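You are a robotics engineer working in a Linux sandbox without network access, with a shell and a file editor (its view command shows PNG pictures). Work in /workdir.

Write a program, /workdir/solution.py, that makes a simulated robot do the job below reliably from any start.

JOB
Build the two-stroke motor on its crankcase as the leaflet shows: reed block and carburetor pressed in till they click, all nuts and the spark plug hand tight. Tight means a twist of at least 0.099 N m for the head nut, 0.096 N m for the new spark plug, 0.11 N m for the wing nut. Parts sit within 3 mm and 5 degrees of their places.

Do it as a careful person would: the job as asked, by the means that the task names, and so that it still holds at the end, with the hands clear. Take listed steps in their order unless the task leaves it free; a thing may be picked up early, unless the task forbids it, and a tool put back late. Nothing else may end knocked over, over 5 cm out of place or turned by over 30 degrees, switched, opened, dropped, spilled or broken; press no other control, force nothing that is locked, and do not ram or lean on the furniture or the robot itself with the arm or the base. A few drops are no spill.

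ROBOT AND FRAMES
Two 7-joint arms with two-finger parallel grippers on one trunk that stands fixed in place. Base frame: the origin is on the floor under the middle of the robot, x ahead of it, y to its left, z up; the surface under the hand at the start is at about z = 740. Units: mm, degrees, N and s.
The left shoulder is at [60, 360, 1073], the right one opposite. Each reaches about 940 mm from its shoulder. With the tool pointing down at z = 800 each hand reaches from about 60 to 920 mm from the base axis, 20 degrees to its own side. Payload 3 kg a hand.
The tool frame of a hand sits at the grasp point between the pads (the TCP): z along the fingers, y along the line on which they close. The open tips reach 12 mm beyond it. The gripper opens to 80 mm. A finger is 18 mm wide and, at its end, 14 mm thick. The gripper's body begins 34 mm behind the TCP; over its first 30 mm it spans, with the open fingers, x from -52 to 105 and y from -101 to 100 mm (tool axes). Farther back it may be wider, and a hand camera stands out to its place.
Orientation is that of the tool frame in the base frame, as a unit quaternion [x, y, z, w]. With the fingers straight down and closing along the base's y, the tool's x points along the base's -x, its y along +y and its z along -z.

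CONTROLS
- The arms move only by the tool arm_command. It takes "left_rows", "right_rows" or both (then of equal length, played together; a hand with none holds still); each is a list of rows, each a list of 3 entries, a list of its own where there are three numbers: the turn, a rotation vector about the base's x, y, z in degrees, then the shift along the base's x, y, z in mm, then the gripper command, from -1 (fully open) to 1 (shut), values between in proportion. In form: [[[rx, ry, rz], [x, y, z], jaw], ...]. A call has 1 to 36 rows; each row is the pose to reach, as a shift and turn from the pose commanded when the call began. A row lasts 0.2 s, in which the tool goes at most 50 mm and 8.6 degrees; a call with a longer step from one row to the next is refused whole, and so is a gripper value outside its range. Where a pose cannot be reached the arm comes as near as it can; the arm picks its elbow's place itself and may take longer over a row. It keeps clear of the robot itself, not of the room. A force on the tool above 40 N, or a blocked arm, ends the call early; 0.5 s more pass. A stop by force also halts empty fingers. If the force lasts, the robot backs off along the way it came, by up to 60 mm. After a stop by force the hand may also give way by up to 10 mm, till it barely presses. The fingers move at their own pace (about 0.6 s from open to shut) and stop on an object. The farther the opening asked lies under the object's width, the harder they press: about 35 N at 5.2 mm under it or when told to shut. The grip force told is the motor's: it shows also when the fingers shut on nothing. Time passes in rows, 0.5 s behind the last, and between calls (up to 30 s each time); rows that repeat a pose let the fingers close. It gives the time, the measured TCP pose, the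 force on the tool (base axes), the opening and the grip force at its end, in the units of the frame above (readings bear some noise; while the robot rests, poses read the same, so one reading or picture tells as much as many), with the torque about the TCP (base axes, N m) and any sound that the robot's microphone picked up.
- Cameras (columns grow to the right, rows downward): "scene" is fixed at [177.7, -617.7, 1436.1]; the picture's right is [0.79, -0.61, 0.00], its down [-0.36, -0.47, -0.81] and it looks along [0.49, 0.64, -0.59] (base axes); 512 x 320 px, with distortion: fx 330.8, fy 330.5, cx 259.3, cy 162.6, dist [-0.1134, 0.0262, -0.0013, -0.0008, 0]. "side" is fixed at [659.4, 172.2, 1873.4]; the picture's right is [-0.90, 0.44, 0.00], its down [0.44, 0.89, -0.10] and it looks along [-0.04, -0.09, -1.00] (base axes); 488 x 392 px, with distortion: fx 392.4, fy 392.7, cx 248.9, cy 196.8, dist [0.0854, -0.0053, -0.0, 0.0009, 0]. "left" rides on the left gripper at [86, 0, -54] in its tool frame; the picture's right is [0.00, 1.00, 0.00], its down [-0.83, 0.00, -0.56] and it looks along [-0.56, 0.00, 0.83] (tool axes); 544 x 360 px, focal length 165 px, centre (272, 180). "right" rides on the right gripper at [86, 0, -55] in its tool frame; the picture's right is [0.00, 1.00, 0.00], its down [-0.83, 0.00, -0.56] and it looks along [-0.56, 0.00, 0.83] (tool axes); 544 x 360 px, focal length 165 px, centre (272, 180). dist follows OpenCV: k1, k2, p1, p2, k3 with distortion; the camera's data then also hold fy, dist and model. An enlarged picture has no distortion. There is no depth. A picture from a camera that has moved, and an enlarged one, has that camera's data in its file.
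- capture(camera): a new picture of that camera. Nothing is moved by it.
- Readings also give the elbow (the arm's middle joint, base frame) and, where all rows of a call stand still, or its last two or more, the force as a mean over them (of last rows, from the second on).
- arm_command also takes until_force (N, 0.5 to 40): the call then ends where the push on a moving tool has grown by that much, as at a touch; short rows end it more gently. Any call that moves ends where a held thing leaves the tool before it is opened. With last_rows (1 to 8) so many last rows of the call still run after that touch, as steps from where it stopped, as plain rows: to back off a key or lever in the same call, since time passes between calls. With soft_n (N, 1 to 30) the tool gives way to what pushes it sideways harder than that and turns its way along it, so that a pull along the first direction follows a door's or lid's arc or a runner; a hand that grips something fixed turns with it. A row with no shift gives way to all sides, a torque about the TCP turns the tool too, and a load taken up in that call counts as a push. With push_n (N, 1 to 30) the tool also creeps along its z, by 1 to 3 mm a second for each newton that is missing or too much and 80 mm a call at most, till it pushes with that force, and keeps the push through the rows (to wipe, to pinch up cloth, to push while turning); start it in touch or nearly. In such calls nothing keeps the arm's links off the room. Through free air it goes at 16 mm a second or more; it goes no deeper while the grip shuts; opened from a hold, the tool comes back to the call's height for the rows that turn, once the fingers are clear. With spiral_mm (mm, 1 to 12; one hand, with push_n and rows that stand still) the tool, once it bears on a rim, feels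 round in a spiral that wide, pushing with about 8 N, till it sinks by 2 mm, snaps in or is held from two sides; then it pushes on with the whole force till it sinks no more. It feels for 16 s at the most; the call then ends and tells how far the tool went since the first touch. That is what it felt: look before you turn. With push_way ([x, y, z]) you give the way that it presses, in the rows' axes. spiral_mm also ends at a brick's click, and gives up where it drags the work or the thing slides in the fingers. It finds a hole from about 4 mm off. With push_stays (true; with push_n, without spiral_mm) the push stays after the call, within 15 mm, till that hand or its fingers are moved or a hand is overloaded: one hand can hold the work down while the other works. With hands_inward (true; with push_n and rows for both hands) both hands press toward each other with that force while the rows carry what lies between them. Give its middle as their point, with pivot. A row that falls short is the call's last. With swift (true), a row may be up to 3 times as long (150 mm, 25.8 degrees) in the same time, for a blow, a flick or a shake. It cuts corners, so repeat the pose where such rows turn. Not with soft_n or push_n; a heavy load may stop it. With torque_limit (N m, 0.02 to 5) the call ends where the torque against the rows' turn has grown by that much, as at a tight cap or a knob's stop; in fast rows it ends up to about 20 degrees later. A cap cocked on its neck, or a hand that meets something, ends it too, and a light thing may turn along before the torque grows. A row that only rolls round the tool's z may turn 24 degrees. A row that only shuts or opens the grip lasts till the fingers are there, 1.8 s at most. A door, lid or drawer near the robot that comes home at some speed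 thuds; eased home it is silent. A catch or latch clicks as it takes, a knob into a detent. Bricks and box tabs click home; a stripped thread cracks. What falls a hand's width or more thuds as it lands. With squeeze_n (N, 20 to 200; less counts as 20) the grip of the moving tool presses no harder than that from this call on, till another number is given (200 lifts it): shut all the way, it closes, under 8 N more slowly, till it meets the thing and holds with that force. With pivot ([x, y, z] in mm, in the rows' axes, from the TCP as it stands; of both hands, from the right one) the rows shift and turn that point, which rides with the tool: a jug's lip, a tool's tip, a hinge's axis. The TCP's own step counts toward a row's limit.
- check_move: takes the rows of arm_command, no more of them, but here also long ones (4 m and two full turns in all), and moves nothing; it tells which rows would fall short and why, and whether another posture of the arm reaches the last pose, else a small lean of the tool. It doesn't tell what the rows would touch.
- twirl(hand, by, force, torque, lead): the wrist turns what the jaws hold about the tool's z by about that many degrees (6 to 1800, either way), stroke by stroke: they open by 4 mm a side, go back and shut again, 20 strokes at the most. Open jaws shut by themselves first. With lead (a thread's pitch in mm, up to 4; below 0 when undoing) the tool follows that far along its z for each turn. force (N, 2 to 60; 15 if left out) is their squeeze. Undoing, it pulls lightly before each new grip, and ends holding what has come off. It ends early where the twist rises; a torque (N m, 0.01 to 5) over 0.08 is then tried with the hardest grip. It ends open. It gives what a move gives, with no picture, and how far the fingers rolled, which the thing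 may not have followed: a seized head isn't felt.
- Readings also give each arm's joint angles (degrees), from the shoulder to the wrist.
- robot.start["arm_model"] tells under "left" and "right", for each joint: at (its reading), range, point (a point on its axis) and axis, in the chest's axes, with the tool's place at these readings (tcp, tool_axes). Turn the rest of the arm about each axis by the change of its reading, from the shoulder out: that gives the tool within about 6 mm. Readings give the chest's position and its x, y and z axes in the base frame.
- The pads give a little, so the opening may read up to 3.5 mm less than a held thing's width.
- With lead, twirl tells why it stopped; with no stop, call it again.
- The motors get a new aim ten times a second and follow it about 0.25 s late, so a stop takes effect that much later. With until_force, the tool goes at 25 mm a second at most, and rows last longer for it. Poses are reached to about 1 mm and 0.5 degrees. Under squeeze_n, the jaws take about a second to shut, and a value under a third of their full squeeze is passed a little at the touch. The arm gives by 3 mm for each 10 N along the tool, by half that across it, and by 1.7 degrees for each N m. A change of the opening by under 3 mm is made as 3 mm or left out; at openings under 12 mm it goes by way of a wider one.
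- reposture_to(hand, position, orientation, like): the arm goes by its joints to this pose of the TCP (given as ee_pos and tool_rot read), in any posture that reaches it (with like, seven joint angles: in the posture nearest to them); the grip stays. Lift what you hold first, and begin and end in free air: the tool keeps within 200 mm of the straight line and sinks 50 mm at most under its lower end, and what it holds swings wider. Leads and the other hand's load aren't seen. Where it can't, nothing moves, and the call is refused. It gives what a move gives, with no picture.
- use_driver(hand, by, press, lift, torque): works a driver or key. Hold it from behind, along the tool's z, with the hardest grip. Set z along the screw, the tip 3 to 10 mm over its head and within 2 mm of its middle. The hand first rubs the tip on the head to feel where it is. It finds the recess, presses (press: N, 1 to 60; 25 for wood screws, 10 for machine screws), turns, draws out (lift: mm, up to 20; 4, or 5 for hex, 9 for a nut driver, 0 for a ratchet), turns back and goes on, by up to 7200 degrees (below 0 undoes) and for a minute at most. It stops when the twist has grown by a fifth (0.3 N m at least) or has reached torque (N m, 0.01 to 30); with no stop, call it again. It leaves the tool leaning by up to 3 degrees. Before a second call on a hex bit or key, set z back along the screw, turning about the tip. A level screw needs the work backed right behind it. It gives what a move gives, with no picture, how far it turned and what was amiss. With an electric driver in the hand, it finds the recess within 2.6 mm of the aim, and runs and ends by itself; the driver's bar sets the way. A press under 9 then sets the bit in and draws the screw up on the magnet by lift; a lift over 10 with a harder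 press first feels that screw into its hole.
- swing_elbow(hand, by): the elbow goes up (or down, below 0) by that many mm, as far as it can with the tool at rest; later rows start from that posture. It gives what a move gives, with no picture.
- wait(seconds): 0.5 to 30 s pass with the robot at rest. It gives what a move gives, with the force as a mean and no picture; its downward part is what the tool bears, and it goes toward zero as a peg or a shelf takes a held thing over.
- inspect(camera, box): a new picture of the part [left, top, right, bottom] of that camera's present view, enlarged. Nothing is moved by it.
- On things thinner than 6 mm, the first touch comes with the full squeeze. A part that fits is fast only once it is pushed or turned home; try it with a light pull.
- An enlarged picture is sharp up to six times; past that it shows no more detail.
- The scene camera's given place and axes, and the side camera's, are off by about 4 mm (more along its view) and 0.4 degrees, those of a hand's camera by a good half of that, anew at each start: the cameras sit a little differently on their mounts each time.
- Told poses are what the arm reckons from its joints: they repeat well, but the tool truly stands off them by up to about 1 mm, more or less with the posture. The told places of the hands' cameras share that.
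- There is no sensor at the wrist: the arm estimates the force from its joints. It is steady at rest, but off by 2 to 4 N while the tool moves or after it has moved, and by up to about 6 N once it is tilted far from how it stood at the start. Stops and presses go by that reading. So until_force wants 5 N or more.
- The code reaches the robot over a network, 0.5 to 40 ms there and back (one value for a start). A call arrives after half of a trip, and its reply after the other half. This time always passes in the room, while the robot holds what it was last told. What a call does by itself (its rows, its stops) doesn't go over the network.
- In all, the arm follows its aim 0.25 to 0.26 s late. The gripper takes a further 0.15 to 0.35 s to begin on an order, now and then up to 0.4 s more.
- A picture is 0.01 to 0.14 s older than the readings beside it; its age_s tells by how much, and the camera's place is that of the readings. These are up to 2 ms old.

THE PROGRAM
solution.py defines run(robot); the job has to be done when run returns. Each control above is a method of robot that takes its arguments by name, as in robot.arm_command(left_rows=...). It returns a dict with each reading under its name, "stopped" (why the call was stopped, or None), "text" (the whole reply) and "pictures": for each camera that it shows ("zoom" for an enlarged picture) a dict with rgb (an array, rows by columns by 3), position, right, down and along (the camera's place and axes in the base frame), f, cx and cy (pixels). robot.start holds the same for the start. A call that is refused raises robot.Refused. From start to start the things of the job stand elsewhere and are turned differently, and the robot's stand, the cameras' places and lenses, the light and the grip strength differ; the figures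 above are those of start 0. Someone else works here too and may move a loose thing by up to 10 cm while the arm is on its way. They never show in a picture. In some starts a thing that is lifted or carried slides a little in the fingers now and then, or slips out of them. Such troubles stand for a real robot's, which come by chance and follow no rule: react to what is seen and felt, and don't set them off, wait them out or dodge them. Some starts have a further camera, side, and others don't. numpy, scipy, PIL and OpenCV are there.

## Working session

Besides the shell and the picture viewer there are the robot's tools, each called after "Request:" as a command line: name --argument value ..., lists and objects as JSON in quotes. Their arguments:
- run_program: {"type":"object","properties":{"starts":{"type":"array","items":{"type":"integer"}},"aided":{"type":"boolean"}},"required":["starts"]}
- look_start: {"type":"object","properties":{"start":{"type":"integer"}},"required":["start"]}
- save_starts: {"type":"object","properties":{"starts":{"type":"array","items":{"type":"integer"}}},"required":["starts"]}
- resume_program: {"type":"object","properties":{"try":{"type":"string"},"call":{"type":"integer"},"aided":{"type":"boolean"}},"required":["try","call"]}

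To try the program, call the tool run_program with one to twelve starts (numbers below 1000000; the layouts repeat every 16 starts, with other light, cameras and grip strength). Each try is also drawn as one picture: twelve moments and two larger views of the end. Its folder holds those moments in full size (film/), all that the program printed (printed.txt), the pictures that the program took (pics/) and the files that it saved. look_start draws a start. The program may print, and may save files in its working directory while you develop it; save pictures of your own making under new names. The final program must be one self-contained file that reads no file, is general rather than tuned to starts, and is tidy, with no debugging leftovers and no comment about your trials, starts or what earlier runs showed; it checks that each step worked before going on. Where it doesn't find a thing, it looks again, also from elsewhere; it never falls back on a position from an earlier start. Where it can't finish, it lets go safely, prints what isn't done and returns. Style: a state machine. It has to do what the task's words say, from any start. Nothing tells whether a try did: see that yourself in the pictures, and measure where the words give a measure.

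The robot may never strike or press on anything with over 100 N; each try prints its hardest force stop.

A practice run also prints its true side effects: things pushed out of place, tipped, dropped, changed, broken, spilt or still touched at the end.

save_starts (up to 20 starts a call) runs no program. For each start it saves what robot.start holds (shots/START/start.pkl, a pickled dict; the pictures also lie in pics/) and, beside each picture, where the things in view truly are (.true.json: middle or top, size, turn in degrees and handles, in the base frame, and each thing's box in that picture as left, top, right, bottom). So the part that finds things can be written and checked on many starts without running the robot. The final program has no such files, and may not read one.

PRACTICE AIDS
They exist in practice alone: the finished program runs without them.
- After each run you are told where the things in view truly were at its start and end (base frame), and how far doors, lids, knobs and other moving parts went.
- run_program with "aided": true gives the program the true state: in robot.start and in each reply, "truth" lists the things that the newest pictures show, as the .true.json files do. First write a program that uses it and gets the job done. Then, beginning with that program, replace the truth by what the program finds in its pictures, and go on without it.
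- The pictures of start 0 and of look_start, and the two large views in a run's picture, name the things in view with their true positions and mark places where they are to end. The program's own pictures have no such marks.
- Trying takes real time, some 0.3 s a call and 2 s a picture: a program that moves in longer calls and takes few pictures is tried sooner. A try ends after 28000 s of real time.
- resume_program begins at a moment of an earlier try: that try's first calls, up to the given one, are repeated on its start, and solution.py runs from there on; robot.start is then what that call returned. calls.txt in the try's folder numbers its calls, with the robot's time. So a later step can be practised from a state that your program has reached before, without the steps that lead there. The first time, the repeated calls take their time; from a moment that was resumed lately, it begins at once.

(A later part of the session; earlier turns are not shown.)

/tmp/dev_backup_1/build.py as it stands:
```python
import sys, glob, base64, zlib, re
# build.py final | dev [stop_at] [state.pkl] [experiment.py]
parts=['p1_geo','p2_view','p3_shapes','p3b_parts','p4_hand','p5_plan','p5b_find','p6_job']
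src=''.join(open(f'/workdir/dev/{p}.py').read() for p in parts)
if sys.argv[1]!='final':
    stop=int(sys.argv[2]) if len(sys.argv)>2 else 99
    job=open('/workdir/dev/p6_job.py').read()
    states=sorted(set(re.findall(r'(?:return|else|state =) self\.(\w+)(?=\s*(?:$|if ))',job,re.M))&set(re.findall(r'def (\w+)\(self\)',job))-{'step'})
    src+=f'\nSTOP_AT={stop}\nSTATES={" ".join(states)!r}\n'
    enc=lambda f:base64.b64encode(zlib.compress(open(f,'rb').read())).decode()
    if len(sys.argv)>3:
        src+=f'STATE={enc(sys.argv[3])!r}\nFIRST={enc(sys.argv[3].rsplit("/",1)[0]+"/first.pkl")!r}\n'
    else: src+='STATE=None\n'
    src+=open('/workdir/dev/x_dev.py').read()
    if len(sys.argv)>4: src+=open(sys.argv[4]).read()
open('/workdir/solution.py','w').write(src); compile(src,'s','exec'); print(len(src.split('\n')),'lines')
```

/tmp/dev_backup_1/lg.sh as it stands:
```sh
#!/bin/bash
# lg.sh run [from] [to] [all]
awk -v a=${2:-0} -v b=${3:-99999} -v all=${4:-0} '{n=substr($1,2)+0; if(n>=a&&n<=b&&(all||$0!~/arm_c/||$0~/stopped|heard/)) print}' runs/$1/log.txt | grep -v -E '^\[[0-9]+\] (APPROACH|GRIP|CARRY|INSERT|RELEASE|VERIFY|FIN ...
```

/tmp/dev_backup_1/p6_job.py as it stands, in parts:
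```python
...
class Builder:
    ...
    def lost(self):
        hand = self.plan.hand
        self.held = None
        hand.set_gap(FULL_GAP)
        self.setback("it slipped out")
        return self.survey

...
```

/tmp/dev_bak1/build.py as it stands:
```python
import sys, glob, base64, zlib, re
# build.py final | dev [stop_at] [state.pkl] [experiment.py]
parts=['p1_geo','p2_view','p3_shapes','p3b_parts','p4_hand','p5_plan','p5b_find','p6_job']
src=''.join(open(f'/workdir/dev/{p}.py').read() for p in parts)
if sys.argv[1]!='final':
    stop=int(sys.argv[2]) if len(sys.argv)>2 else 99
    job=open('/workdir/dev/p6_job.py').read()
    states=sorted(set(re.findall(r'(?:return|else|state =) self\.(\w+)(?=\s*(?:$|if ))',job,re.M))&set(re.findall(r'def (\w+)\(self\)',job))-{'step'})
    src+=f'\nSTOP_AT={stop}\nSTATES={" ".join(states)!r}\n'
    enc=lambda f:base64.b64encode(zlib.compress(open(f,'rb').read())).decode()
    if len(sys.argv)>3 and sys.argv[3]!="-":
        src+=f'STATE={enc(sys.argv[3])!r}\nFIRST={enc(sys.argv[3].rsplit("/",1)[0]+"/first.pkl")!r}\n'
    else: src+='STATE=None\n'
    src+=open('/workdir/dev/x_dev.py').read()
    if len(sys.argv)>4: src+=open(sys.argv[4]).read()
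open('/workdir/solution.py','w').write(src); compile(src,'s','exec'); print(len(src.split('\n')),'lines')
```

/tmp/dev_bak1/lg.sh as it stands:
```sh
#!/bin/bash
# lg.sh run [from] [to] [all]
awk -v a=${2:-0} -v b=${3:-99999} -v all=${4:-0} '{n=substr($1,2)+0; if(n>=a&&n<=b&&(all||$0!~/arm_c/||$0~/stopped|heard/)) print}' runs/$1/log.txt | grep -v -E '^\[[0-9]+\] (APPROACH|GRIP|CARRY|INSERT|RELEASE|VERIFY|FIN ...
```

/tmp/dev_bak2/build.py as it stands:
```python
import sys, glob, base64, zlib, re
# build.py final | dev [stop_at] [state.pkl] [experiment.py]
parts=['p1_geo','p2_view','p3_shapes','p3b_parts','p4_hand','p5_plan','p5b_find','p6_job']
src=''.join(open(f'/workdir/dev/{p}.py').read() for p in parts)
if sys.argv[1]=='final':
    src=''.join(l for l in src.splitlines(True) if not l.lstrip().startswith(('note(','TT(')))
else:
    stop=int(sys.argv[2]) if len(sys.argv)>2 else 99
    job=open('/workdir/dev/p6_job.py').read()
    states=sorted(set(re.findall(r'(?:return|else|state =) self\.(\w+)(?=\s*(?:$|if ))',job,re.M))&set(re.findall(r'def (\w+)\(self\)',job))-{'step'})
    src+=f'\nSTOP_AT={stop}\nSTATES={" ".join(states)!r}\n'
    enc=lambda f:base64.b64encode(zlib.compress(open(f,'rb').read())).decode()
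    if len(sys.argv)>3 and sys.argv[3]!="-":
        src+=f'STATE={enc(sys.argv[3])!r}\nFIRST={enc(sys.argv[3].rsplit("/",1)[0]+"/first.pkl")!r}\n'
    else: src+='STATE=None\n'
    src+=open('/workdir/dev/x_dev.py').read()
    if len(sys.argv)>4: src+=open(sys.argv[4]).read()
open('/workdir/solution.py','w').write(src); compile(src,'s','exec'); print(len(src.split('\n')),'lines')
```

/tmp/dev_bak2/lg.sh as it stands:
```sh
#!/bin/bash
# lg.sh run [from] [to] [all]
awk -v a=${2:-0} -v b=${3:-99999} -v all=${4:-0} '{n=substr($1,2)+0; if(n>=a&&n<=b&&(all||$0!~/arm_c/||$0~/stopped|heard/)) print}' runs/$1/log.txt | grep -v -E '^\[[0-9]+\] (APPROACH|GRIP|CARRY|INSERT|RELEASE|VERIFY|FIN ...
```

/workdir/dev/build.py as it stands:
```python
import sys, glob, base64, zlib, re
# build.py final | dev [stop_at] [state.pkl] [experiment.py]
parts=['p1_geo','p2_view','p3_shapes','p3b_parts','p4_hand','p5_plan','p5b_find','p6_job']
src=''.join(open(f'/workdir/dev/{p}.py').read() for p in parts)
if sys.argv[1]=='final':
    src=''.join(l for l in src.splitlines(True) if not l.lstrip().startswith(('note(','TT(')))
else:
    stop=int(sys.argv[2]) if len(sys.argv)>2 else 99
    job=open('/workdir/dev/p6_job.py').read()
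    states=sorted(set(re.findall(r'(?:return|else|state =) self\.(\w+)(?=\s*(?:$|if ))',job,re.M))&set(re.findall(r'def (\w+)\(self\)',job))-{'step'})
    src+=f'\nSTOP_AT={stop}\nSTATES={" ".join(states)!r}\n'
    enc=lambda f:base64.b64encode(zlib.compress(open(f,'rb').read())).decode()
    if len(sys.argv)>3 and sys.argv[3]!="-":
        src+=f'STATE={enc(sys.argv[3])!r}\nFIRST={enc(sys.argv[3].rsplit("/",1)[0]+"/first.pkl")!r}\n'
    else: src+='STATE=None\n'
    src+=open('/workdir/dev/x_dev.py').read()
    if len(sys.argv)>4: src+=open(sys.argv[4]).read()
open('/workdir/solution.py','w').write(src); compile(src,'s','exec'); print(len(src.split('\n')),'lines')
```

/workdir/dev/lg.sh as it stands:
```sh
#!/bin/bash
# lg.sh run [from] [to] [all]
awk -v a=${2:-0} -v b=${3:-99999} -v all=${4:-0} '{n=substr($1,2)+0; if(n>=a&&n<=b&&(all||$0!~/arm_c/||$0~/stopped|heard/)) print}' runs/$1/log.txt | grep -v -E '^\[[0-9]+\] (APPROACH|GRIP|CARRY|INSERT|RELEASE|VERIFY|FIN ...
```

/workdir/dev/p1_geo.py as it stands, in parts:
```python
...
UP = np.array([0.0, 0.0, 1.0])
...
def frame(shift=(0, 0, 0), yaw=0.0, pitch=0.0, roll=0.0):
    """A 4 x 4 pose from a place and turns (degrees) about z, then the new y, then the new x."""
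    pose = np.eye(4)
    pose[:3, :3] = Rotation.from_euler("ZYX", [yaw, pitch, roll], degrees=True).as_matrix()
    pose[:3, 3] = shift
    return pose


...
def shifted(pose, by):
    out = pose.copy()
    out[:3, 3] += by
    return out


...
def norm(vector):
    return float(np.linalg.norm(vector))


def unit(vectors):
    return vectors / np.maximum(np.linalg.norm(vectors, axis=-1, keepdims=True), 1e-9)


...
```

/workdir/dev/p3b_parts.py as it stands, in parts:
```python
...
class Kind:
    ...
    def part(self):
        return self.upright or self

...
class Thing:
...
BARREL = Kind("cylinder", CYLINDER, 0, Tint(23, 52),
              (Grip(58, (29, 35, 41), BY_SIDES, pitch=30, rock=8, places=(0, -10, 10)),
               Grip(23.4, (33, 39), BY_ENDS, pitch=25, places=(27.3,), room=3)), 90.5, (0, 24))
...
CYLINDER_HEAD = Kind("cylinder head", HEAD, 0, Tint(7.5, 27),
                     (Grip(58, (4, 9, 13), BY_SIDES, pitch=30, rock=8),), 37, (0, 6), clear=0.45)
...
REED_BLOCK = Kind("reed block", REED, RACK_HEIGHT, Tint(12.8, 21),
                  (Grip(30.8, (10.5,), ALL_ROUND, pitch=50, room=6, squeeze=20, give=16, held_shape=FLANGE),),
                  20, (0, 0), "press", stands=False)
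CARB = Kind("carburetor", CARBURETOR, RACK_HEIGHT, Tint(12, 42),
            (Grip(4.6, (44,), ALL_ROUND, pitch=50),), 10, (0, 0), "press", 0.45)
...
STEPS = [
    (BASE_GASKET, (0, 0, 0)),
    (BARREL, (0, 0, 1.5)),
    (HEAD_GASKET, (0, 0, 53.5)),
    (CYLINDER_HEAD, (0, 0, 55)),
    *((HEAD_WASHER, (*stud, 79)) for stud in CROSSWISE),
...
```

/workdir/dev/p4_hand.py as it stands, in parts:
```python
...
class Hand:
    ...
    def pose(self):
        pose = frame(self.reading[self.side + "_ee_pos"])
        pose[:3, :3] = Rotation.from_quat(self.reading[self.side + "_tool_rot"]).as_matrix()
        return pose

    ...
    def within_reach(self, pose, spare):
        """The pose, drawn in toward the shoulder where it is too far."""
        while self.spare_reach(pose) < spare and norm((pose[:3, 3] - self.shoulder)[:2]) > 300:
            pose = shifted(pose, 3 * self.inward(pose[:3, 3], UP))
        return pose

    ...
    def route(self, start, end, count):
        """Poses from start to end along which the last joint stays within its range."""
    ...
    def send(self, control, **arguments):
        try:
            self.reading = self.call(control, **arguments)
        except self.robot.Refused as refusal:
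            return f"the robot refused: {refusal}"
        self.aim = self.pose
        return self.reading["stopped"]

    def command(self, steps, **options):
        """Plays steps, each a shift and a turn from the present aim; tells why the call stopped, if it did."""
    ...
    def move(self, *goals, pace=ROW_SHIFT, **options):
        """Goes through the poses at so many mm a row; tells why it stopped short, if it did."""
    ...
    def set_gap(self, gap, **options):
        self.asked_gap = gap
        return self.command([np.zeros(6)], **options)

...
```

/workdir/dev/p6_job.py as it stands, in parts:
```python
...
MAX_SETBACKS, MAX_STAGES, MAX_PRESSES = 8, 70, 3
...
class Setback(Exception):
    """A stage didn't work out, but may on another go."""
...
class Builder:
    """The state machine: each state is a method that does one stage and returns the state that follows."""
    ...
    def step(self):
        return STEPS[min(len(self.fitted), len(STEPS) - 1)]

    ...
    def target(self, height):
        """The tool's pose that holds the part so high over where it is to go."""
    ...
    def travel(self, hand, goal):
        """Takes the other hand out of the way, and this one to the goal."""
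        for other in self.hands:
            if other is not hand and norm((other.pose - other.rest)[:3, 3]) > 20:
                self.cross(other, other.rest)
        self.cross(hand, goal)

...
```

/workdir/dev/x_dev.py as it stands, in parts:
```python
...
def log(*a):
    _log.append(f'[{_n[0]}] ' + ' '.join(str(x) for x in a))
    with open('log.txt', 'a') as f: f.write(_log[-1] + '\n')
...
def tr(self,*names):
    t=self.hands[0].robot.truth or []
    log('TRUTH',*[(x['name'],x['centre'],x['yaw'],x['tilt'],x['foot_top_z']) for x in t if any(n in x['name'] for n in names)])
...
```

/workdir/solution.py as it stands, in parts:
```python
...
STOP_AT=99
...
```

```bash
cd /workdir; cat > dev/e3.py <<'EOF'

MODE='A'
_all=list(STEPS); MAX_SETBACKS=3
if MODE=='A':
    _first=[0,1,2,3,4,5,8,9,12]; STOP_AT=9; DROPS={'base gasket':1,'head gasket':1,'cylinder':0.0,'cylinder head':0.0,'washer':1,'head nut':1,'spark plug':1}
else:
    _first=[13,14,15,16,17,18]; STOP_AT=6; DROPS={'reed block':1,'carburetor':1,'filter dish':1,'pleated filter':0.5,'filter cover':1,'wing nut':1}
STEPS[:]=[_all[i] for i in _first]+[s for i,s in enumerate(_all) if i not in _first]
_carry=Builder.carry; _dropped=set(); _rng=[]
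def carry(self):
    plan=self.plan; hand=plan.hand; name=plan.thing.kind.part.name
    if not _rng: _rng.append(np.random.default_rng(int(abs(self.engine[hand][0,3])*1000)))
    rng=_rng[0]
    if len(self.fitted) not in _dropped and plan.spot is None:
        _dropped.add(len(self.fitted))
        if rng.random()<DROPS.get(name,0):
            goal=self.target(35+plan.thing.kind.entry); start=hand.pose
            dist=norm((goal-start)[:2,3]); share=rng.uniform(0.15,max(0.2,1-60/dist))
            top=shifted(start,(goal-start)[2,3]*UP)
            mid=hand.route(top,goal,100)[int(share*100)]
            self.travel(hand,mid)
            v=unit((goal-start)[:3,3]*(1,1,0))
            hand.asked_gap=80; hand.command([np.r_[v*6*k,0,0,0] for k in range(1,5)]); hand.set_gap(0)
            hand.send('wait',seconds=1); hand.robot.capture(camera=hand.side)
            log('FORCED DROP',name,hand.pose[:3,3]); tr(self,name.split()[-1][:5])
            self.setbacks-=1
            raise Setback('dropped on purpose')
    return _carry(self)
carry.__name__='carry'
Builder.carry=carry
def give_up(self):
    kind=self.step[0]; log('SKIPPED',kind.name)
    if self.plan:
        h=self.plan.hand; self.held=None; h.move(h.within_reach(shifted(h.pose,60*UP),4)); h.set_gap(80)
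        if self.plan.thing in self.loose and self.plan.thing.kind.part is kind: self.loose.remove(self.plan.thing)
    if kind in (BARREL,CYLINDER_HEAD,REED_BLOCK,CARB): return self.finish
    self.lost.pop(kind,None); self.fitted.append(Thing(kind,frame(self.step[1]))); self.stages=self.setbacks=self.searches=0; self.failed_plans=[]
    return self.choose
Builder.give_up=give_up
_tighten=Builder.tighten
Builder.run_down=lambda self: None
EOF
python dev/build.py dev 99 - dev/e3.py
```

```text
2058 lines
```

Request:
run_program --starts '[0,2,6,9]' --aided true

```text
start 0: the program ran to its end; ended at 68 s after 43 calls; force stops 0; side effects: none; picture: runs/050_start0/film.png
truly, at the start (base frame, mm): base gasket middle [676.0, 365.0, 761.0], turned -98.0 degrees; finned cylinder middle [785.0, 240.0, 766.0], turned -101.0 degrees; head gasket middle [659.0, 246.0, 761.0], turned -98.0 degrees; cylinder head middle [776.0, 393.0, 754.0], turned -99.0 degrees; head washer middle [607.0, 390.0, 760.0], turned -98.0 degrees; head washer middle [599.0, 340.0, 760.0], turned -98.0 degrees; head washer middle [592.0, 291.0, 760.0], turned -98.0 degrees; head washer middle [585.0, 241.0, 760.0], turned -98.0 degrees; filter dish middle [754.0, -153.0, 745.0], turned -104.0 degrees; pleated filter middle [804.0, -238.0, 754.0], turned -108.0 degrees; filter cover middle [721.0, -350.0, 745.0], turned -101.0 degrees; head nut middle [603.0, -137.0, 746.0], turned -53.0 degrees; head nut middle [674.0, -187.0, 746.0], turned -42.0 degrees; head nut middle [648.0, -97.0, 746.0], turned -31.0 degrees; head nut middle [614.0, -288.0, 746.0], turned -33.0 degrees; new spark plug middle [929.0, -164.0, 789.0], turned -106.0 degrees
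truly, at the end (base frame, mm): base gasket middle [676.0, 365.0, 761.0], turned -98.0 degrees; finned cylinder middle [785.0, 240.0, 766.0], turned -101.0 degrees; head gasket middle [659.0, 246.0, 761.0], turned -98.0 degrees; cylinder head middle [776.0, 393.0, 754.0], turned -99.0 degrees; head washer middle [607.0, 390.0, 760.0], turned -98.0 degrees; head washer middle [599.0, 340.0, 760.0], turned -98.0 degrees; filter dish middle [754.0, -153.0, 745.0], turned -104.0 degrees; pleated filter middle [804.0, -238.0, 754.0], turned -108.0 degrees; filter cover middle [721.0, -350.0, 745.0], turned -101.0 degrees; head nut middle [603.0, -137.0, 746.0], turned -53.0 degrees; head nut middle [674.0, -187.0, 746.0], turned -42.0 degrees; head nut middle [648.0, -97.0, 746.0], turned -31.0 degrees; head nut middle [614.0, -288.0, 746.0], turned -33.0 degrees; new spark plug middle [929.0, -164.0, 789.0], turned -106.0 degrees; reed block middle [910.0, -227.0, 766.0], turned -106.0 degrees; small carburetor middle [886.0, -310.0, 804.0], turned -106.0 degrees
[43] le "solution.py", line 1888, in run
    Builder(robot).run()
    ~~~~~~~~~~~~~~~~~~^^
  File "solution.py", line 1261, in run
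    state = state()
  File "solution.py", line 1987, in g
    p = self.plan; log('  plan', p.hand.side, round(p.cost), desc(p.thing.pose), 'hold', desc(p.hold @ frame(pitch=180)), 'rock', p.rock, 'yaw', p.yaw, 'rel', round(p.release, 1), 'spot', p.spot is not None and desc(p.spot), kname(p.thing.kind), '->', kname(p.becomes), p.grip.width, 'grounded' * p.grounded, 'makeshift' * p.grip.makeshift)
                                                                                                                                                                                                                                                                                            ~~~~~~~~~~~^~~~~~~~~~~~
TypeError: can't multiply sequence by non-int of type 'numpy.bool'

start 2: the program ran to its end; ended at 67 s after 43 calls; force stops 0; side effects: none; picture: runs/050_start2/film.png
truly, at the start (base frame, mm): base gasket middle [671.0, 407.0, 761.0], turned -91.0 degrees; finned cylinder middle [849.0, 174.0, 766.0], turned -81.0 degrees; head gasket middle [670.0, 287.0, 761.0], turned -91.0 degrees; cylinder head middle [837.0, 307.0, 754.0], turned -114.0 degrees; head washer middle [599.0, 423.0, 760.0], turned -91.0 degrees; head washer middle [598.0, 373.0, 760.0], turned -91.0 degrees; head washer middle [598.0, 323.0, 760.0], turned -91.0 degrees; head washer middle [598.0, 273.0, 760.0], turned -91.0 degrees; filter dish middle [726.0, -142.0, 745.0], turned -101.0 degrees; pleated filter middle [768.0, -219.0, 754.0], turned -87.0 degrees; filter cover middle [736.0, -332.0, 745.0], turned -97.0 degrees; head nut middle [568.0, -81.0, 746.0], turned -113.0 degrees; head nut middle [587.0, -146.0, 746.0], turned -86.0 degrees; head nut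 middle [652.0, -202.0, 746.0], turned -27.0 degrees; head nut middle [631.0, -304.0, 746.0], turned -61.0 degrees; new spark plug middle [936.0, -177.0, 789.0], turned -124.0 degrees
truly, at the end (base frame, mm): base gasket middle [671.0, 407.0, 761.0], turned -91.0 degrees; finned cylinder middle [849.0, 174.0, 766.0], turned -81.0 degrees; head gasket middle [670.0, 287.0, 761.0], turned -91.0 degrees; cylinder head middle [837.0, 307.0, 754.0], turned -114.0 degrees; head washer middle [599.0, 423.0, 760.0], turned -91.0 degrees; head washer middle [598.0, 373.0, 760.0], turned -91.0 degrees; head washer middle [598.0, 323.0, 760.0], turned -91.0 degrees; head washer middle [598.0, 273.0, 760.0], turned -91.0 degrees; filter dish middle [726.0, -142.0, 745.0], turned -101.0 degrees; pleated filter middle [768.0, -219.0, 754.0], turned -87.0 degrees; filter cover middle [736.0, -332.0, 745.0], turned -97.0 degrees; head nut middle [568.0, -81.0, 746.0], turned -113.0 degrees; head nut middle [587.0, -146.0, 746.0], turned -86.0 degrees; head nut middle [652.0, -202.0, 746.0], turned -27.0 degrees; head nut middle [631.0, -304.0, 746.0], turned -61.0 degrees; new spark plug middle [936.0, -177.0, 789.0], turned -124.0 degrees
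[43] le "solution.py", line 1888, in run
    Builder(robot).run()
    ~~~~~~~~~~~~~~~~~~^^
  File "solution.py", line 1261, in run
    state = state()
  File "solution.py", line 1987, in g
    p = self.plan; log('  plan', p.hand.side, round(p.cost), desc(p.thing.pose), 'hold', desc(p.hold @ frame(pitch=180)), 'rock', p.rock, 'yaw', p.yaw, 'rel', round(p.release, 1), 'spot', p.spot is not None and desc(p.spot), kname(p.thing.kind), '->', kname(p.becomes), p.grip.width, 'grounded' * p.grounded, 'makeshift' * p.grip.makeshift)
                                                                                                                                                                                                                                                                                            ~~~~~~~~~~~^~~~~~~~~~~~
TypeError: can't multiply sequence by non-int of type 'numpy.bool'

start 6: the program ran to its end; ended at 119 s after 58 calls; force stops 0; side effects: none; picture: runs/050_start6/film.png
truly, at the start (base frame, mm): base gasket middle [676.0, 389.0, 761.0], turned -75.0 degrees; finned cylinder middle [821.0, 212.0, 766.0], turned -99.0 degrees; head gasket middle [706.0, 273.0, 761.0], turned -75.0 degrees; cylinder head middle [860.0, 356.0, 754.0], turned -85.0 degrees; head washer middle [615.0, 337.0, 760.0], turned -75.0 degrees; head washer middle [628.0, 289.0, 760.0], turned -75.0 degrees; head washer middle [641.0, 240.0, 760.0], turned -75.0 degrees; filter dish middle [770.0, -127.0, 745.0], turned -78.0 degrees; pleated filter middle [790.0, -216.0, 754.0], turned -80.0 degrees; filter cover middle [737.0, -356.0, 745.0], turned -96.0 degrees; head nut middle [630.0, -110.0, 746.0], turned -108.0 degrees; head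 nut middle [556.0, -66.0, 746.0], turned -38.0 degrees; head nut middle [709.0, -250.0, 746.0], turned -82.0 degrees; head nut middle [627.0, -188.0, 746.0], turned -62.0 degrees; new spark plug middle [899.0, -150.0, 789.0], turned -102.0 degrees; reed block middle [885.0, -214.0, 766.0], turned -102.0 degrees
truly, at the end (base frame, mm): base gasket middle [676.0, 389.0, 761.0], turned -75.0 degrees; finned cylinder middle [821.0, 212.0, 766.0], turned -99.0 degrees; head gasket middle [706.0, 273.0, 761.0], turned -75.0 degrees; cylinder head middle [535.0, 40.0, 754.0], turned -30.0 degrees; filter dish middle [770.0, -127.0, 745.0], turned -78.0 degrees; pleated filter middle [790.0, -216.0, 754.0], turned -80.0 degrees; filter cover middle [737.0, -356.0, 745.0], turned -96.0 degrees; head nut middle [630.0, -110.0, 746.0], turned -108.0 degrees; head nut middle [556.0, -66.0, 746.0], turned -38.0 degrees; head nut middle [709.0, -250.0, 746.0], turned -82.0 degrees; head nut middle [627.0, -188.0, 746.0], turned -62.0 degrees; new spark plug middle [899.0, -150.0, 789.0], turned -102.0 degrees; reed block middle [885.0, -214.0, 766.0], turned -102.0 degrees; small carburetor middle [867.0, -299.0, 804.0], turned -102.0 degrees; wing nut middle [614.0, -315.0, 749.0], turned -61.0 degrees; gasket board middle [664.0, 324.0, 750.0], turned -75.0 degrees
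[58] le "solution.py", line 1888, in run
    Builder(robot).run()
    ~~~~~~~~~~~~~~~~~~^^
  File "solution.py", line 1261, in run
    state = state()
  File "solution.py", line 1987, in g
    p = self.plan; log('  plan', p.hand.side, round(p.cost), desc(p.thing.pose), 'hold', desc(p.hold @ frame(pitch=180)), 'rock', p.rock, 'yaw', p.yaw, 'rel', round(p.release, 1), 'spot', p.spot is not None and desc(p.spot), kname(p.thing.kind), '->', kname(p.becomes), p.grip.width, 'grounded' * p.grounded, 'makeshift' * p.grip.makeshift)
                                                                                                                                                                                                                                                                                            ~~~~~~~~~~~^~~~~~~~~~~~
TypeError: can't multiply sequence by non-int of type 'numpy.bool'

start 9: the program ran to its end; ended at 67 s after 43 calls; force stops 0; side effects: none; picture: runs/050_start9/film.png
truly, at the start (base frame, mm): base gasket middle [713.0, 374.0, 761.0], turned -95.0 degrees; finned cylinder middle [829.0, 232.0, 766.0], turned -103.0 degrees; head gasket middle [703.0, 254.0, 761.0], turned -95.0 degrees; cylinder head middle [819.0, 400.0, 754.0], turned -106.0 degrees; head washer middle [642.0, 395.0, 760.0], turned -95.0 degrees; filter dish middle [751.0, -133.0, 745.0], turned -104.0 degrees; pleated filter middle [791.0, -213.0, 754.0], turned -89.0 degrees; filter cover middle [778.0, -375.0, 745.0], turned -108.0 degrees; head nut middle [574.0, -88.0, 746.0], turned -113.0 degrees; head nut middle [613.0, -68.0, 746.0], turned -50.0 degrees; head nut middle [583.0, -207.0, 746.0], turned -42.0 degrees; head nut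 middle [632.0, -186.0, 746.0], turned -34.0 degrees; new spark plug middle [878.0, -142.0, 789.0], turned -92.0 degrees; reed block middle [876.0, -208.0, 766.0], turned -92.0 degrees; small carburetor middle [872.0, -294.0, 804.0], turned -92.0 degrees; wing nut middle [553.0, -334.0, 749.0], turned -82.0 degrees
truly, at the end (base frame, mm): base gasket middle [713.0, 374.0, 761.0], turned -95.0 degrees; finned cylinder middle [829.0, 232.0, 766.0], turned -103.0 degrees; head gasket middle [703.0, 254.0, 761.0], turned -95.0 degrees; cylinder head middle [819.0, 400.0, 754.0], turned -106.0 degrees; filter dish middle [751.0, -133.0, 745.0], turned -104.0 degrees; pleated filter middle [791.0, -213.0, 754.0], turned -89.0 degrees; filter cover middle [778.0, -375.0, 745.0], turned -108.0 degrees; head nut middle [574.0, -88.0, 746.0], turned -113.0 degrees; head nut middle [613.0, -68.0, 746.0], turned -50.0 degrees; head nut middle [583.0, -207.0, 746.0], turned -42.0 degrees; head nut middle [632.0, -186.0, 746.0], turned -34.0 degrees; new spark plug middle [878.0, -142.0, 789.0], turned -92.0 degrees; reed block middle [876.0, -208.0, 766.0], turned -92.0 degrees; small carburetor middle [872.0, -294.0, 804.0], turned -92.0 degrees; wing nut middle [553.0, -334.0, 749.0], turned -82.0 degrees; gasket board middle [680.0, 316.0, 750.0], turned -95.0 degrees
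[43] le "solution.py", line 1888, in run
    Builder(robot).run()
    ~~~~~~~~~~~~~~~~~~^^
  File "solution.py", line 1261, in run
    state = state()
  File "solution.py", line 1987, in g
    p = self.plan; log('  plan', p.hand.side, round(p.cost), desc(p.thing.pose), 'hold', desc(p.hold @ frame(pitch=180)), 'rock', p.rock, 'yaw', p.yaw, 'rel', round(p.release, 1), 'spot', p.spot is not None and desc(p.spot), kname(p.thing.kind), '->', kname(p.becomes), p.grip.width, 'grounded' * p.grounded, 'makeshift' * p.grip.makeshift)
                                                                                                                                                                                                                                                                                            ~~~~~~~~~~~^~~~~~~~~~~~
TypeError: can't multiply sequence by non-int of type 'numpy.bool'
```

```bash
cd /workdir; sed -i "s/'grounded' \* p.grounded/'grounded' * int(p.grounded)/" dev/x_dev.py; python dev/build.py dev 99 - dev/e3.py
```

```text
2058 lines
```

Request:
run_program --starts '[0,2,6,9]' --aided true

```text
start 0: the program ran to its end; ended at 2245 s after 1010 calls; force stops 2, the hardest at 40 N; side effects: none; picture: runs/051_start0/film.png
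truly, at the start (base frame, mm): base gasket middle [676.0, 365.0, 761.0], turned -98.0 degrees; finned cylinder middle [785.0, 240.0, 766.0], turned -101.0 degrees; head gasket middle [659.0, 246.0, 761.0], turned -98.0 degrees; cylinder head middle [776.0, 393.0, 754.0], turned -99.0 degrees; head washer middle [607.0, 390.0, 760.0], turned -98.0 degrees; head washer middle [599.0, 340.0, 760.0], turned -98.0 degrees; head washer middle [592.0, 291.0, 760.0], turned -98.0 degrees; head washer middle [585.0, 241.0, 760.0], turned -98.0 degrees; filter dish middle [754.0, -153.0, 745.0], turned -104.0 degrees; pleated filter middle [804.0, -238.0, 754.0], turned -108.0 degrees; filter cover middle [721.0, -350.0, 745.0], turned -101.0 degrees; head nut middle [603.0, -137.0, 746.0], turned -53.0 degrees; head nut middle [674.0, -187.0, 746.0], turned -42.0 degrees; head nut middle [648.0, -97.0, 746.0], turned -31.0 degrees; head nut middle [614.0, -288.0, 746.0], turned -33.0 degrees; new spark plug middle [929.0, -164.0, 789.0], turned -106.0 degrees
truly, at the end (base frame, mm): base gasket middle [722.0, 192.0, 748.0], turned -103.0 degrees; finned cylinder middle [735.0, 88.0, 846.0], turned -90.0 degrees; head gasket middle [735.0, 81.0, 873.0], turned 90.0 degrees; cylinder head middle [736.0, 81.0, 888.0], turned -90.0 degrees; head washer middle [755.0, 53.0, 899.0], turned -39.0 degrees; head washer middle [670.0, 205.0, 746.0], turned -117.0 degrees; head washer middle [651.0, 221.0, 752.0], turned -61.0 degrees; filter dish middle [754.0, -153.0, 745.0], turned -104.0 degrees; pleated filter middle [804.0, -238.0, 754.0], turned -108.0 degrees; filter cover middle [721.0, -350.0, 745.0], turned -101.0 degrees; head nut middle [536.0, 0.0, 746.0], turned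 90.0 degrees; head nut middle [715.0, 107.0, 907.0], turned 135.0 degrees; head nut middle [755.0, 53.0, 907.0], turned -177.0 degrees; head nut middle [659.0, 73.0, 746.0], turned -21.0 degrees; new spark plug middle [869.0, -39.0, 748.0], turned -149.0 degrees; reed block middle [910.0, -227.0, 766.0], turned -106.0 degrees
[58] base gasket: dropped on purpose
[74] base gasket: no hand can get at it
[94] base gasket: the base gasket isn't where it was
[116] base gasket: the base gasket isn't where it was
[138] base gasket: the base gasket isn't where it was
[173] head gasket: stopped in row 4 (left hand): the held thing left the tool; the commanded pose is now the measured one
[221] cylinder head: stopped in row 5 (left hand): the held thing left the tool; the commanded pose is now the measured one
[277] washer: dropped on purpose
[302] washer: the grip missed it
[331] washer: the grip missed it
[357] washer: it isn't between the fingers
[405] washer: it isn't between the fingers
[439] washer: dropped on purpose
[461] washer: it isn't between the fingers
[487] washer: it isn't between the fingers
[559] head nut: dropped on purpose
[615] head nut: the head nut isn't in sight
[698] head nut: the head nut isn't in sight
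[774] head nut: dropped on purpose
[854] spark plug: dropped on purpose
[863] spark plug: it isn't on the motor
[922] spark plug: the grip missed it
[971] spark plug: no hand can get at it
[1010] spark plug: the spark plug isn't in sight

start 2: the program ran to its end; ended at 1572 s after 704 calls; force stops 3, the hardest at 44 N; side effects: ts nut0 on the floor; ts head is still touched; picture: runs/051_start2/film.png
truly, at the start (base frame, mm): base gasket middle [671.0, 407.0, 761.0], turned -91.0 degrees; finned cylinder middle [849.0, 174.0, 766.0], turned -81.0 degrees; head gasket middle [670.0, 287.0, 761.0], turned -91.0 degrees; cylinder head middle [837.0, 307.0, 754.0], turned -114.0 degrees; head washer middle [599.0, 423.0, 760.0], turned -91.0 degrees; head washer middle [598.0, 373.0, 760.0], turned -91.0 degrees; head washer middle [598.0, 323.0, 760.0], turned -91.0 degrees; head washer middle [598.0, 273.0, 760.0], turned -91.0 degrees; filter dish middle [726.0, -142.0, 745.0], turned -101.0 degrees; pleated filter middle [768.0, -219.0, 754.0], turned -87.0 degrees; filter cover middle [736.0, -332.0, 745.0], turned -97.0 degrees; head nut middle [568.0, -81.0, 746.0], turned -113.0 degrees; head nut middle [587.0, -146.0, 746.0], turned -86.0 degrees; head nut middle [652.0, -202.0, 746.0], turned -27.0 degrees; head nut middle [631.0, -304.0, 746.0], turned -61.0 degrees; new spark plug middle [936.0, -177.0, 789.0], turned -124.0 degrees
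truly, at the end (base frame, mm): base gasket middle [735.0, 81.0, 821.0], turned -90.0 degrees; finned cylinder middle [735.0, 88.0, 848.0], turned -90.0 degrees; head gasket middle [735.0, 80.0, 874.0], turned -90.0 degrees; cylinder head middle [735.0, 80.0, 889.0], turned -90.0 degrees; head washer middle [715.0, 107.0, 901.0], turned -14.0 degrees; head washer middle [626.0, 309.0, 752.0], turned -73.0 degrees; head washer middle [535.0, 0.0, 742.0], turned -77.0 degrees; filter dish middle [726.0, -142.0, 745.0], turned -101.0 degrees; pleated filter middle [768.0, -219.0, 754.0], turned -87.0 degrees; filter cover middle [736.0, -332.0, 745.0], turned -97.0 degrees; head nut middle [338.0, -34.0, 6.0], turned 152.0 degrees; head nut middle [755.0, 53.0, 909.0], turned -100.0 degrees; head nut middle [715.0, 107.0, 909.0], turned -88.0 degrees; head nut middle [536.0, 61.0, 746.0], turned -167.0 degrees; new spark plug middle [855.0, -66.0, 748.0], turned 54.0 degrees; reed block middle [899.0, -232.0, 766.0], turned -124.0 degrees
[58] base gasket: dropped on purpose
[130] head gasket: dropped on purpose
[206] washer: dropped on purpose
[260] washer: dropped on purpose
[329] head nut: dropped on purpose
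[448] head nut: dropped on purpose
[541] spark plug: dropped on purpose
[550] spark plug: it isn't on the motor
[594] spark plug: stopped in row 10 (left hand): the force on the tool passed its limit at 40 N (the readings are from after the stop); the commanded pose is now the measured one
[623] spark plug: stopped in row 24 (left hand): the force on the tool passed its limit at 44 N (the readings are from after the stop); the commanded pose is now the measured one
[704] spark plug: stopped in row 10 (left hand): the force on the tool passed its limit at 40 N (the readings are from after the stop); the commanded pose is now the measured one

start 6: the program ran to its end; ended at 1782 s after 904 calls; force stops 0; side effects: none; picture: runs/051_start6/film.png
truly, at the start (base frame, mm): base gasket middle [676.0, 389.0, 761.0], turned -75.0 degrees; finned cylinder middle [821.0, 212.0, 766.0], turned -99.0 degrees; head gasket middle [706.0, 273.0, 761.0], turned -75.0 degrees; cylinder head middle [860.0, 356.0, 754.0], turned -85.0 degrees; head washer middle [615.0, 337.0, 760.0], turned -75.0 degrees; head washer middle [628.0, 289.0, 760.0], turned -75.0 degrees; head washer middle [641.0, 240.0, 760.0], turned -75.0 degrees; filter dish middle [770.0, -127.0, 745.0], turned -78.0 degrees; pleated filter middle [790.0, -216.0, 754.0], turned -80.0 degrees; filter cover middle [737.0, -356.0, 745.0], turned -96.0 degrees; head nut middle [630.0, -110.0, 746.0], turned -108.0 degrees; head nut middle [556.0, -66.0, 746.0], turned -38.0 degrees; head nut middle [709.0, -250.0, 746.0], turned -82.0 degrees; head nut middle [627.0, -188.0, 746.0], turned -62.0 degrees; new spark plug middle [899.0, -150.0, 789.0], turned -102.0 degrees; reed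 block middle [885.0, -214.0, 766.0], turned -102.0 degrees
truly, at the end (base frame, mm): base gasket middle [556.0, -126.0, 743.0], turned 20.0 degrees; finned cylinder middle [735.0, 88.0, 846.0], turned -90.0 degrees; head gasket middle [884.0, 192.0, 741.0], turned 4.0 degrees; cylinder head middle [736.0, 80.0, 886.0], turned -90.0 degrees; head washer middle [715.0, 107.0, 898.0], turned -146.0 degrees; head washer middle [595.0, 120.0, 742.0], turned -96.0 degrees; head washer middle [535.0, -140.0, 748.0], turned 37.0 degrees; filter dish middle [770.0, -127.0, 745.0], turned -78.0 degrees; pleated filter middle [790.0, -216.0, 754.0], turned -80.0 degrees; filter cover middle [737.0, -356.0, 745.0], turned -96.0 degrees; head nut middle [755.0, 53.0, 915.0], turned -151.0 degrees; head nut middle [711.0, 27.0, 826.0], turned -32.0 degrees; head nut middle [709.0, -250.0, 746.0], turned -82.0 degrees; head nut middle [715.0, 107.0, 915.0], turned -45.0 degrees; new spark plug middle [888.0, -85.0, 748.0], turned -109.0 degrees; reed block middle [885.0, -214.0, 766.0], turned -102.0 degrees
[51] base gasket: stopped in row 5 (left hand): the held thing left the tool; the commanded pose is now the measured one
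[95] base gasket: dropped on purpose
[117] base gasket: the grip missed it
[202] base gasket: no hand can get at it
[243] base gasket: the arm fell short
[284] head gasket: dropped on purpose
[293] head gasket: it isn't on the motor
[361] head gasket: no hand can get at it
[390] head gasket: no hand can get at it
[419] head gasket: no hand can get at it
[446] washer: it isn't between the fingers
[468] washer: the washer isn't where it was
[495] washer: it isn't between the fingers
[531] washer: the washer isn't where it was
[549] washer: dropped on purpose
[601] head nut: dropped on purpose
[610] head nut: it isn't on the motor
[646] head nut: it doesn't find its way in
[657] head nut: it doesn't find its way in
[683] head nut: it doesn't find its way in
[701] head nut: dropped on purpose
[737] head nut: it doesn't find its way in
[748] head nut: it doesn't find its way in
[759] head nut: it doesn't find its way in
[785] head nut: it doesn't find its way in
[803] spark plug: dropped on purpose
[817] spark plug: no hand can get at it
[846] spark plug: no hand can get at it
[875] spark plug: no hand can get at it
[904] spark plug: no hand can get at it

start 9: the program ran to its end; ended at 1684 s after 881 calls; force stops 4, the hardest at 40 N; side effects: ts nut2 on the floor; picture: runs/051_start9/film.png
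truly, at the start (base frame, mm): base gasket middle [713.0, 374.0, 761.0], turned -95.0 degrees; finned cylinder middle [829.0, 232.0, 766.0], turned -103.0 degrees; head gasket middle [703.0, 254.0, 761.0], turned -95.0 degrees; cylinder head middle [819.0, 400.0, 754.0], turned -106.0 degrees; head washer middle [642.0, 395.0, 760.0], turned -95.0 degrees; filter dish middle [751.0, -133.0, 745.0], turned -104.0 degrees; pleated filter middle [791.0, -213.0, 754.0], turned -89.0 degrees; filter cover middle [778.0, -375.0, 745.0], turned -108.0 degrees; head nut middle [574.0, -88.0, 746.0], turned -113.0 degrees; head nut middle [613.0, -68.0, 746.0], turned -50.0 degrees; head nut middle [583.0, -207.0, 746.0], turned -42.0 degrees; head nut middle [632.0, -186.0, 746.0], turned -34.0 degrees; new spark plug middle [878.0, -142.0, 789.0], turned -92.0 degrees; reed block middle [876.0, -208.0, 766.0], turned -92.0 degrees; small carburetor middle [872.0, -294.0, 804.0], turned -92.0 degrees; wing nut middle [553.0, -334.0, 749.0], turned -82.0 degrees
truly, at the end (base frame, mm): base gasket middle [735.0, 80.0, 821.0], turned 90.0 degrees; finned cylinder middle [735.0, 88.0, 848.0], turned -90.0 degrees; head gasket middle [735.0, 80.0, 874.0], turned -90.0 degrees; cylinder head middle [735.0, 80.0, 889.0], turned 90.0 degrees; head washer middle [534.0, 0.0, 742.0], turned 176.0 degrees; head washer middle [666.0, 282.0, 752.0], turned -101.0 degrees; head washer middle [637.0, 297.0, 760.0], turned -94.0 degrees; head washer middle [715.0, 107.0, 901.0], turned -80.0 degrees; filter dish middle [751.0, -133.0, 745.0], turned -104.0 degrees; pleated filter middle [791.0, -213.0, 754.0], turned -89.0 degrees; filter cover middle [778.0, -375.0, 745.0],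 turned -108.0 degrees; head nut middle [606.0, 46.0, 747.0], turned 59.0 degrees; head nut middle [715.0, 107.0, 909.0], turned -90.0 degrees; head nut middle [-1155.0, 25.0, 6.0], turned -117.0 degrees; head nut middle [632.0, -186.0, 746.0], turned -34.0 degrees; new spark plug middle [878.0, -142.0, 789.0], turned -92.0 degrees
[58] base gasket: dropped on purpose
[149] head gasket: dropped on purpose
[242] washer: dropped on purpose
[266] washer: it slipped out
[291] washer: the grip missed it
[317] washer: it isn't between the fingers
[346] washer: the grip missed it
[354] washer: it isn't between the fingers
[390] washer: dropped on purpose
[442] head nut: dropped on purpose
[491] head nut: the head nut isn't in sight
[586] head nut: the head nut isn't in sight
[692] head nut: the head nut isn't in sight
[791] head nut: the head nut isn't in sight
[824] head nut: dropped on purpose
[870] spark plug: the arm fell short
[875] spark plug: the arm fell short
[878] spark plug: the arm fell short
[881] spark plug: the arm fell short
```

```bash
cd /workdir; W=210 dev/lg.sh 051_start6 43 56 1; echo; W=210 dev/lg.sh 050_start6 43 56 1 | head -20; echo; W=210 dev/lg.sh 051_start0 165 180 1;  W=210 dev/lg.sh 051_start0 214 226 1
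```

```text
[43] found 19 
[43] CHOOSE base gasket 0
[43] plan left 57 (860.68,355.32,739.00) y-85.2 t0.0 hold (0.00,0.00,25.00) y0.0 t0.0 rock -8.0 yaw 60 rel 0.0 spot (534.84,40.00,739.00) y-90.0 t0.0 cylinder head -> cylinder head 58 
[44] arm_c l 17 [860.6, 355.3, 839.4] F [-0.1, 0.1, 1.6] M [-0.06, -0.02, -0.11] gap 80.0 0.0 t 105.0 
[45] fit 1 approach HEAD (860.32,355.06,739.02) y-85.1 t0.0 moved [-0.36 -0.26 0.02 -0. -0. 0.05] [0.69]
[46] arm_c l 1 [860.6, 355.1, 839.1] F [0.3, 0.3, 2.2] M [-0.12, 0.08, -0.14] gap 74.1 0.1 t 106.0 
[47] arm_c l 3 [860.7, 354.7, 799.3] F [0.0, 0.9, 1.1] M [-0.06, -0.03, -0.07] gap 74.1 0.0 t 107.1 
[48] arm_c l 9 {'until_force': 10} [860.1, 355.3, 764.0] F [0.5, 0.6, 2.5] M [-0.06, 0.02, -0.04] gap 74.1 0.0 t 109.4 
[49] fit 2 grip HEAD (860.30,355.89,739.39) y-85.2 t0.0 moved [-0.02 0.83 0.37 -0. -0. -0.04] [0.6]
[50] arm_c l 1 {'squeeze_n': 200.0} [859.9, 355.0, 763.8] F [0.0, 2.0, 0.7] M [-0.1, 0.06, -0.13] gap 59.3 30.9 t 111.1 
[50] NOTE before [0.72 -3.66 24.2 ] plan [0. 0. 25.]
[51] arm_c l 5 [860.4, 354.6, 788.8] F [0.0, 1.4, 0.0] M [-0.14, 0.0, 0.13] gap 8.7 0.0 t 113.0 stopped in row 5 (left hand): the held thing left the tool
[51] PRINT base gasket: stopped in row 5 (left hand): the held thing left the tool
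[51] RECOVER base gasket 0
[52] TRUTH ('base gasket', [676.0, 389.0, 761.0], -75.0, 0, [760.0, 762.0]) ('head gasket', [706.0, 273.0, 761.0], -75.0, 0, [760.0, 762.0])
[53] TRUTH ('base gasket', [676.0, 389.0, 761.0], -75.0, 0, [760.0, 762.0]) ('head gasket', [706.0, 273.0, 761.0], -75.0, 0, [760.0, 762.0])
[54] arm_c l 4 [860.6, 354.8, 838.5] F [2.0, 0.6, 0.3] M [-0.2, 0.22, -0.04] gap 0.0 24.4 t 114.3 
[54] CHOOSE base gasket 0
[54] SEARCH base gasket 0
[55] arm_c l 16 [848.3, 355.2, 999.0] F [1.5, 2.4, 0.8] M [-0.11, 0.19, 0.11] gap 80.0 0.1 t 118.1 

[43] found 19 
[43] CHOOSE base gasket 0
[43] plan left 56 (860.22,355.79,739.78) y-85.1 t0.0 hold (0.00,0.00,25.00) y0.0 t0.0 rock -8.0 yaw 60 rel 0.0 spot (534.87,40.00,739.78) y-90.1 t0.0 cylinder head -> cylinder head 58 
[44] arm_c l 17 [860.3, 356.2, 840.2] F [-0.5, 2.0, 2.2] M [-0.2, 0.05, -0.16] gap 80.0 0.0 t 100.1 
[45] fit 1 approach HEAD (860.59,355.19,739.80) y-85.1 t0.0 moved [0.37 0.37 0.03 -0. -0. -0.05] [0.68]
[46] arm_c l 1 [860.2, 356.1, 839.7] F [0.5, 2.8, 1.7] M [-0.26, 0.13, -0.18] gap 74.1 0.1 t 101.1 
[47] arm_c l 3 [860.6, 355.4, 800.4] F [2.9, -1.8, 3.3] M [0.16, 0.23, 0.1] gap 74.1 0.2 t 102.2 
[48] arm_c l 9 {'until_force': 10} [860.5, 354.9, 764.6] F [1.9, 1.2, 2.0] M [-0.19, 0.1, 0.25] gap 74.1 0.1 t 104.5 
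[49] fit 2 grip HEAD (860.29,355.90,740.38) y-85.2 t0.0 moved [-0.3 0.71 0.57 -0. -0. -0.04] [0.58]
[50] arm_c l 1 {'squeeze_n': 200.0} [860.5, 354.9, 764.8] F [1.4, 1.4, 2.2] M [-0.21, 0.17, 0.26] gap 59.1 30.8 t 106.2 
[50] NOTE before [0.6 -3.61 23.99] plan [0. 0. 25.]
[51] arm_c l 5 [860.2, 354.9, 789.7] F [0.7, 0.2, -0.1] M [0.07, 0.03, -0.08] gap 59.1 30.7 t 107.8 
[52] fit 3 study_hold HEAD (861.51,355.59,764.87) y-85.2 t0.1 moved [1.32 0.07 -0.3 -0.06 -0.12 0.01] [0.58]
[52] NOTE held [0.56 -2.21 24.47] slid [-0.04 1.27 0.48] [-0.11 -0.07 -0.02] 0.58
[53] arm_c l 16 [534.9, 38.9, 799.5] F [2.1, 0.6, -1.6] M [0.11, 0.28, 0.07] gap 59.1 31.1 t 111.7 
[54] fit 4 study_hold HEAD (534.79,40.52,774.79) y-30.0 t0.2 moved [0.06 0.01 -0.07 0.1 -0.01 0.06] [0.58]
[54] NOTE held [0.51 -2.18 24.54] slid [-0.04 0.03 0.07] [-0.09 0.05 -0.05] 0.58
[54] SET_DOWN base gasket 0
[55] arm_c l 1 [534.9, 38.6, 787.9] F [2.1, 0.6, -2.0] M [0.07, 0.22, 0.13] gap 59.1 31.1 t 112.6 
[56] arm_c l 18 {'until_force': 6} [535.2, 38.5, 764.7] F [1.6, 0.9, 0.3] M [0.0, 0.14, -0.01] gap 59.1 31.4 t 116.7 stopped in row 18 (left hand): the force on the tool changed by as much as was asked; the com

[165] arm_c l 1 [658.0, 246.7, 839.6] F [0.5, -0.9, 1.5] M [0.24, 0.05, -0.05] gap 73.9 0.0 t 353.8 
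[166] arm_c l 2 [660.0, 246.3, 799.9] F [-0.2, -0.5, 0.1] M [0.16, -0.12, 0.07] gap 73.9 0.0 t 354.9 
[167] arm_c l 9 {'until_force': 10} [659.8, 245.7, 767.0] F [0.0, -0.7, 1.2] M [0.25, 0.05, -0.11] gap 73.9 0.0 t 357.3 
[168] fit 103 grip GASKET (659.22,245.92,760.04) y81.9 t0.0 moved [-0.6 -0.36 -0.24 0. -0. 0.08] [0.74]
[169] arm_c l 6 {'until_force': 6} [660.3, 246.3, 762.8] F [-0.9, -0.8, 4.1] M [0.26, 0.03, -0.07] gap 73.9 0.1 t 359.2 
[170] arm_c l 1 {'squeeze_n': 20} [660.4, 246.2, 762.7] F [-0.4, -0.9, 4.5] M [0.2, 0.07, -0.08] gap 57.3 16.9 t 361.2 
[170] NOTE before [0.04 -0.89 3.05] plan [0. 0. 4.5]
[171] arm_c l 5 [659.9, 246.5, 787.2] F [-0.5, -1.0, 0.0] M [0.27, -0.11, -0.03] gap 57.0 20.5 t 362.7 
[172] fit 104 study_hold GASKET (660.03,246.15,784.34) y81.9 t0.2 moved [-0.08 -0.63 0.11 -0.12 -0.09 -0.02] [0.73]
[172] NOTE held [-0.6 0.01 2.94] slid [-0.64 0.01 -0.11] [-0.11 -0.11 0.02] 0.73
[173] arm_c l 8 [659.5, 247.1, 932.3] F [-0.8, 0.5, -0.4] M [0.08, 0.0, -0.09] gap 37.4 0.0 t 364.4 stopped in row 4 (left hand): the held thing left the tool
[173] PRINT head gasket: stopped in row 4 (left hand): the held thing left the tool
[173] RECOVER head gasket 2
[174] TRUTH ('base gasket', [714.0, 184.0, 749.0], -92.0, 4, [746.0, 752.0]) ('head gasket', [653.0, 270.0, 760.0], -113.0, 11, [750.0, 769.0])
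[175] TRUTH ('base gasket', [714.0, 184.0, 749.0], -92.0, 4, [746.0, 752.0]) ('head gasket', [653.0, 270.0, 760.0], -113.0, 11, [750.0, 769.0])
[176] arm_c l 4 [659.7, 246.8, 982.3] F [-0.5, -0.5, -0.5] M [0.27, -0.02, -0.11] gap 0.0 5.8 t 365.9 
[176] CHOOSE head gasket 2
[176] SEARCH head gasket 2
[177] arm_c l 13 [659.2, 245.7, 999.9] F [-1.0, -0.3, 1.1] M [0.25, -0.15, -0.14] gap 79.7 0.1 t 369.1 
[214] arm_c l 20 [776.9, 393.7, 840.5] F [-0.8, -1.0, 0.3] M [0.15, -0.08, 0.04] gap 80.0 0.0 t 443.2 
[215] fit 202 approach HEAD (776.60,393.69,740.22) y80.4 t0.0 moved [0.08 0.24 -0.03 0. -0. 0.07] [0.67]
[216] arm_c l 1 [777.2, 393.7, 840.2] F [-1.4, -1.1, 1.0] M [0.17, -0.2, -0.04] gap 73.9 0.1 t 444.3 
[217] arm_c l 3 [776.2, 394.0, 800.2] F [-0.9, -0.7, 1.3] M [0.19, 0.0, -0.03] gap 73.9 0.0 t 445.5 
[218] arm_c l 9 {'until_force': 10} [776.2, 393.4, 765.2] F [-0.9, -1.7, 0.3] M [0.27, 0.01, 0.05] gap 73.9 0.1 t 447.8 
[219] fit 203 grip HEAD (777.03,392.87,739.99) y80.4 t0.0 moved [0.44 -0.82 -0.22 0. -0. -0.02] [0.62]
[220] arm_c l 1 {'squeeze_n': 200.0} [776.3, 393.9, 765.7] F [-1.1, -0.8, 0.7] M [0.27, 0.0, 0.01] gap 57.9 35.0 t 449.6 
[220] NOTE before [-0.29 0.73 25.42] plan [0. 0. 25.]
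[221] arm_c l 5 [776.5, 394.4, 789.8] F [-0.2, -1.0, 0.5] M [0.13, -0.03, 0.02] gap 0.0 26.8 t 451.2 stopped in row 5 (left hand): the held thing left the tool
[221] PRINT cylinder head: stopped in row 5 (left hand): the held thing left the tool
[221] RECOVER cylinder head 3
[222] TRUTH ('head gasket', [735.0, 81.0, 873.0], 90.0, 0, [872.0, 874.0]) ('cylinder head', [776.0, 393.0, 754.0], -99.0, 0, [740.0, 768.0]) ('head washer', [610.0, 388.0, 760.0], -97.0, 0, [758.0, 762.0]) ('h
[223] TRUTH ('head gasket', [735.0, 81.0, 873.0], 90.0, 0, [872.0, 874.0]) ('cylinder head', [776.0, 393.0, 754.0], -99.0, 0, [740.0, 768.0]) ('head washer', [610.0, 388.0, 760.0], -97.0, 0, [758.0, 762.0]) ('h
[224] arm_c l 4 [777.0, 394.2, 839.6] F [-0.8, -0.6, 0.5] M [0.15, -0.1, -0.04] gap 0.0 27.1 t 452.6 
[224] CHOOSE cylinder head 3
[224] SEARCH cylinder head 3
[225] arm_c l 18 [777.1, 393.9, 999.5] F [-0.9, -1.1, 0.1] M [0.12, -0.05, 0.06] gap 79.7 0.1 t 456.9 
```

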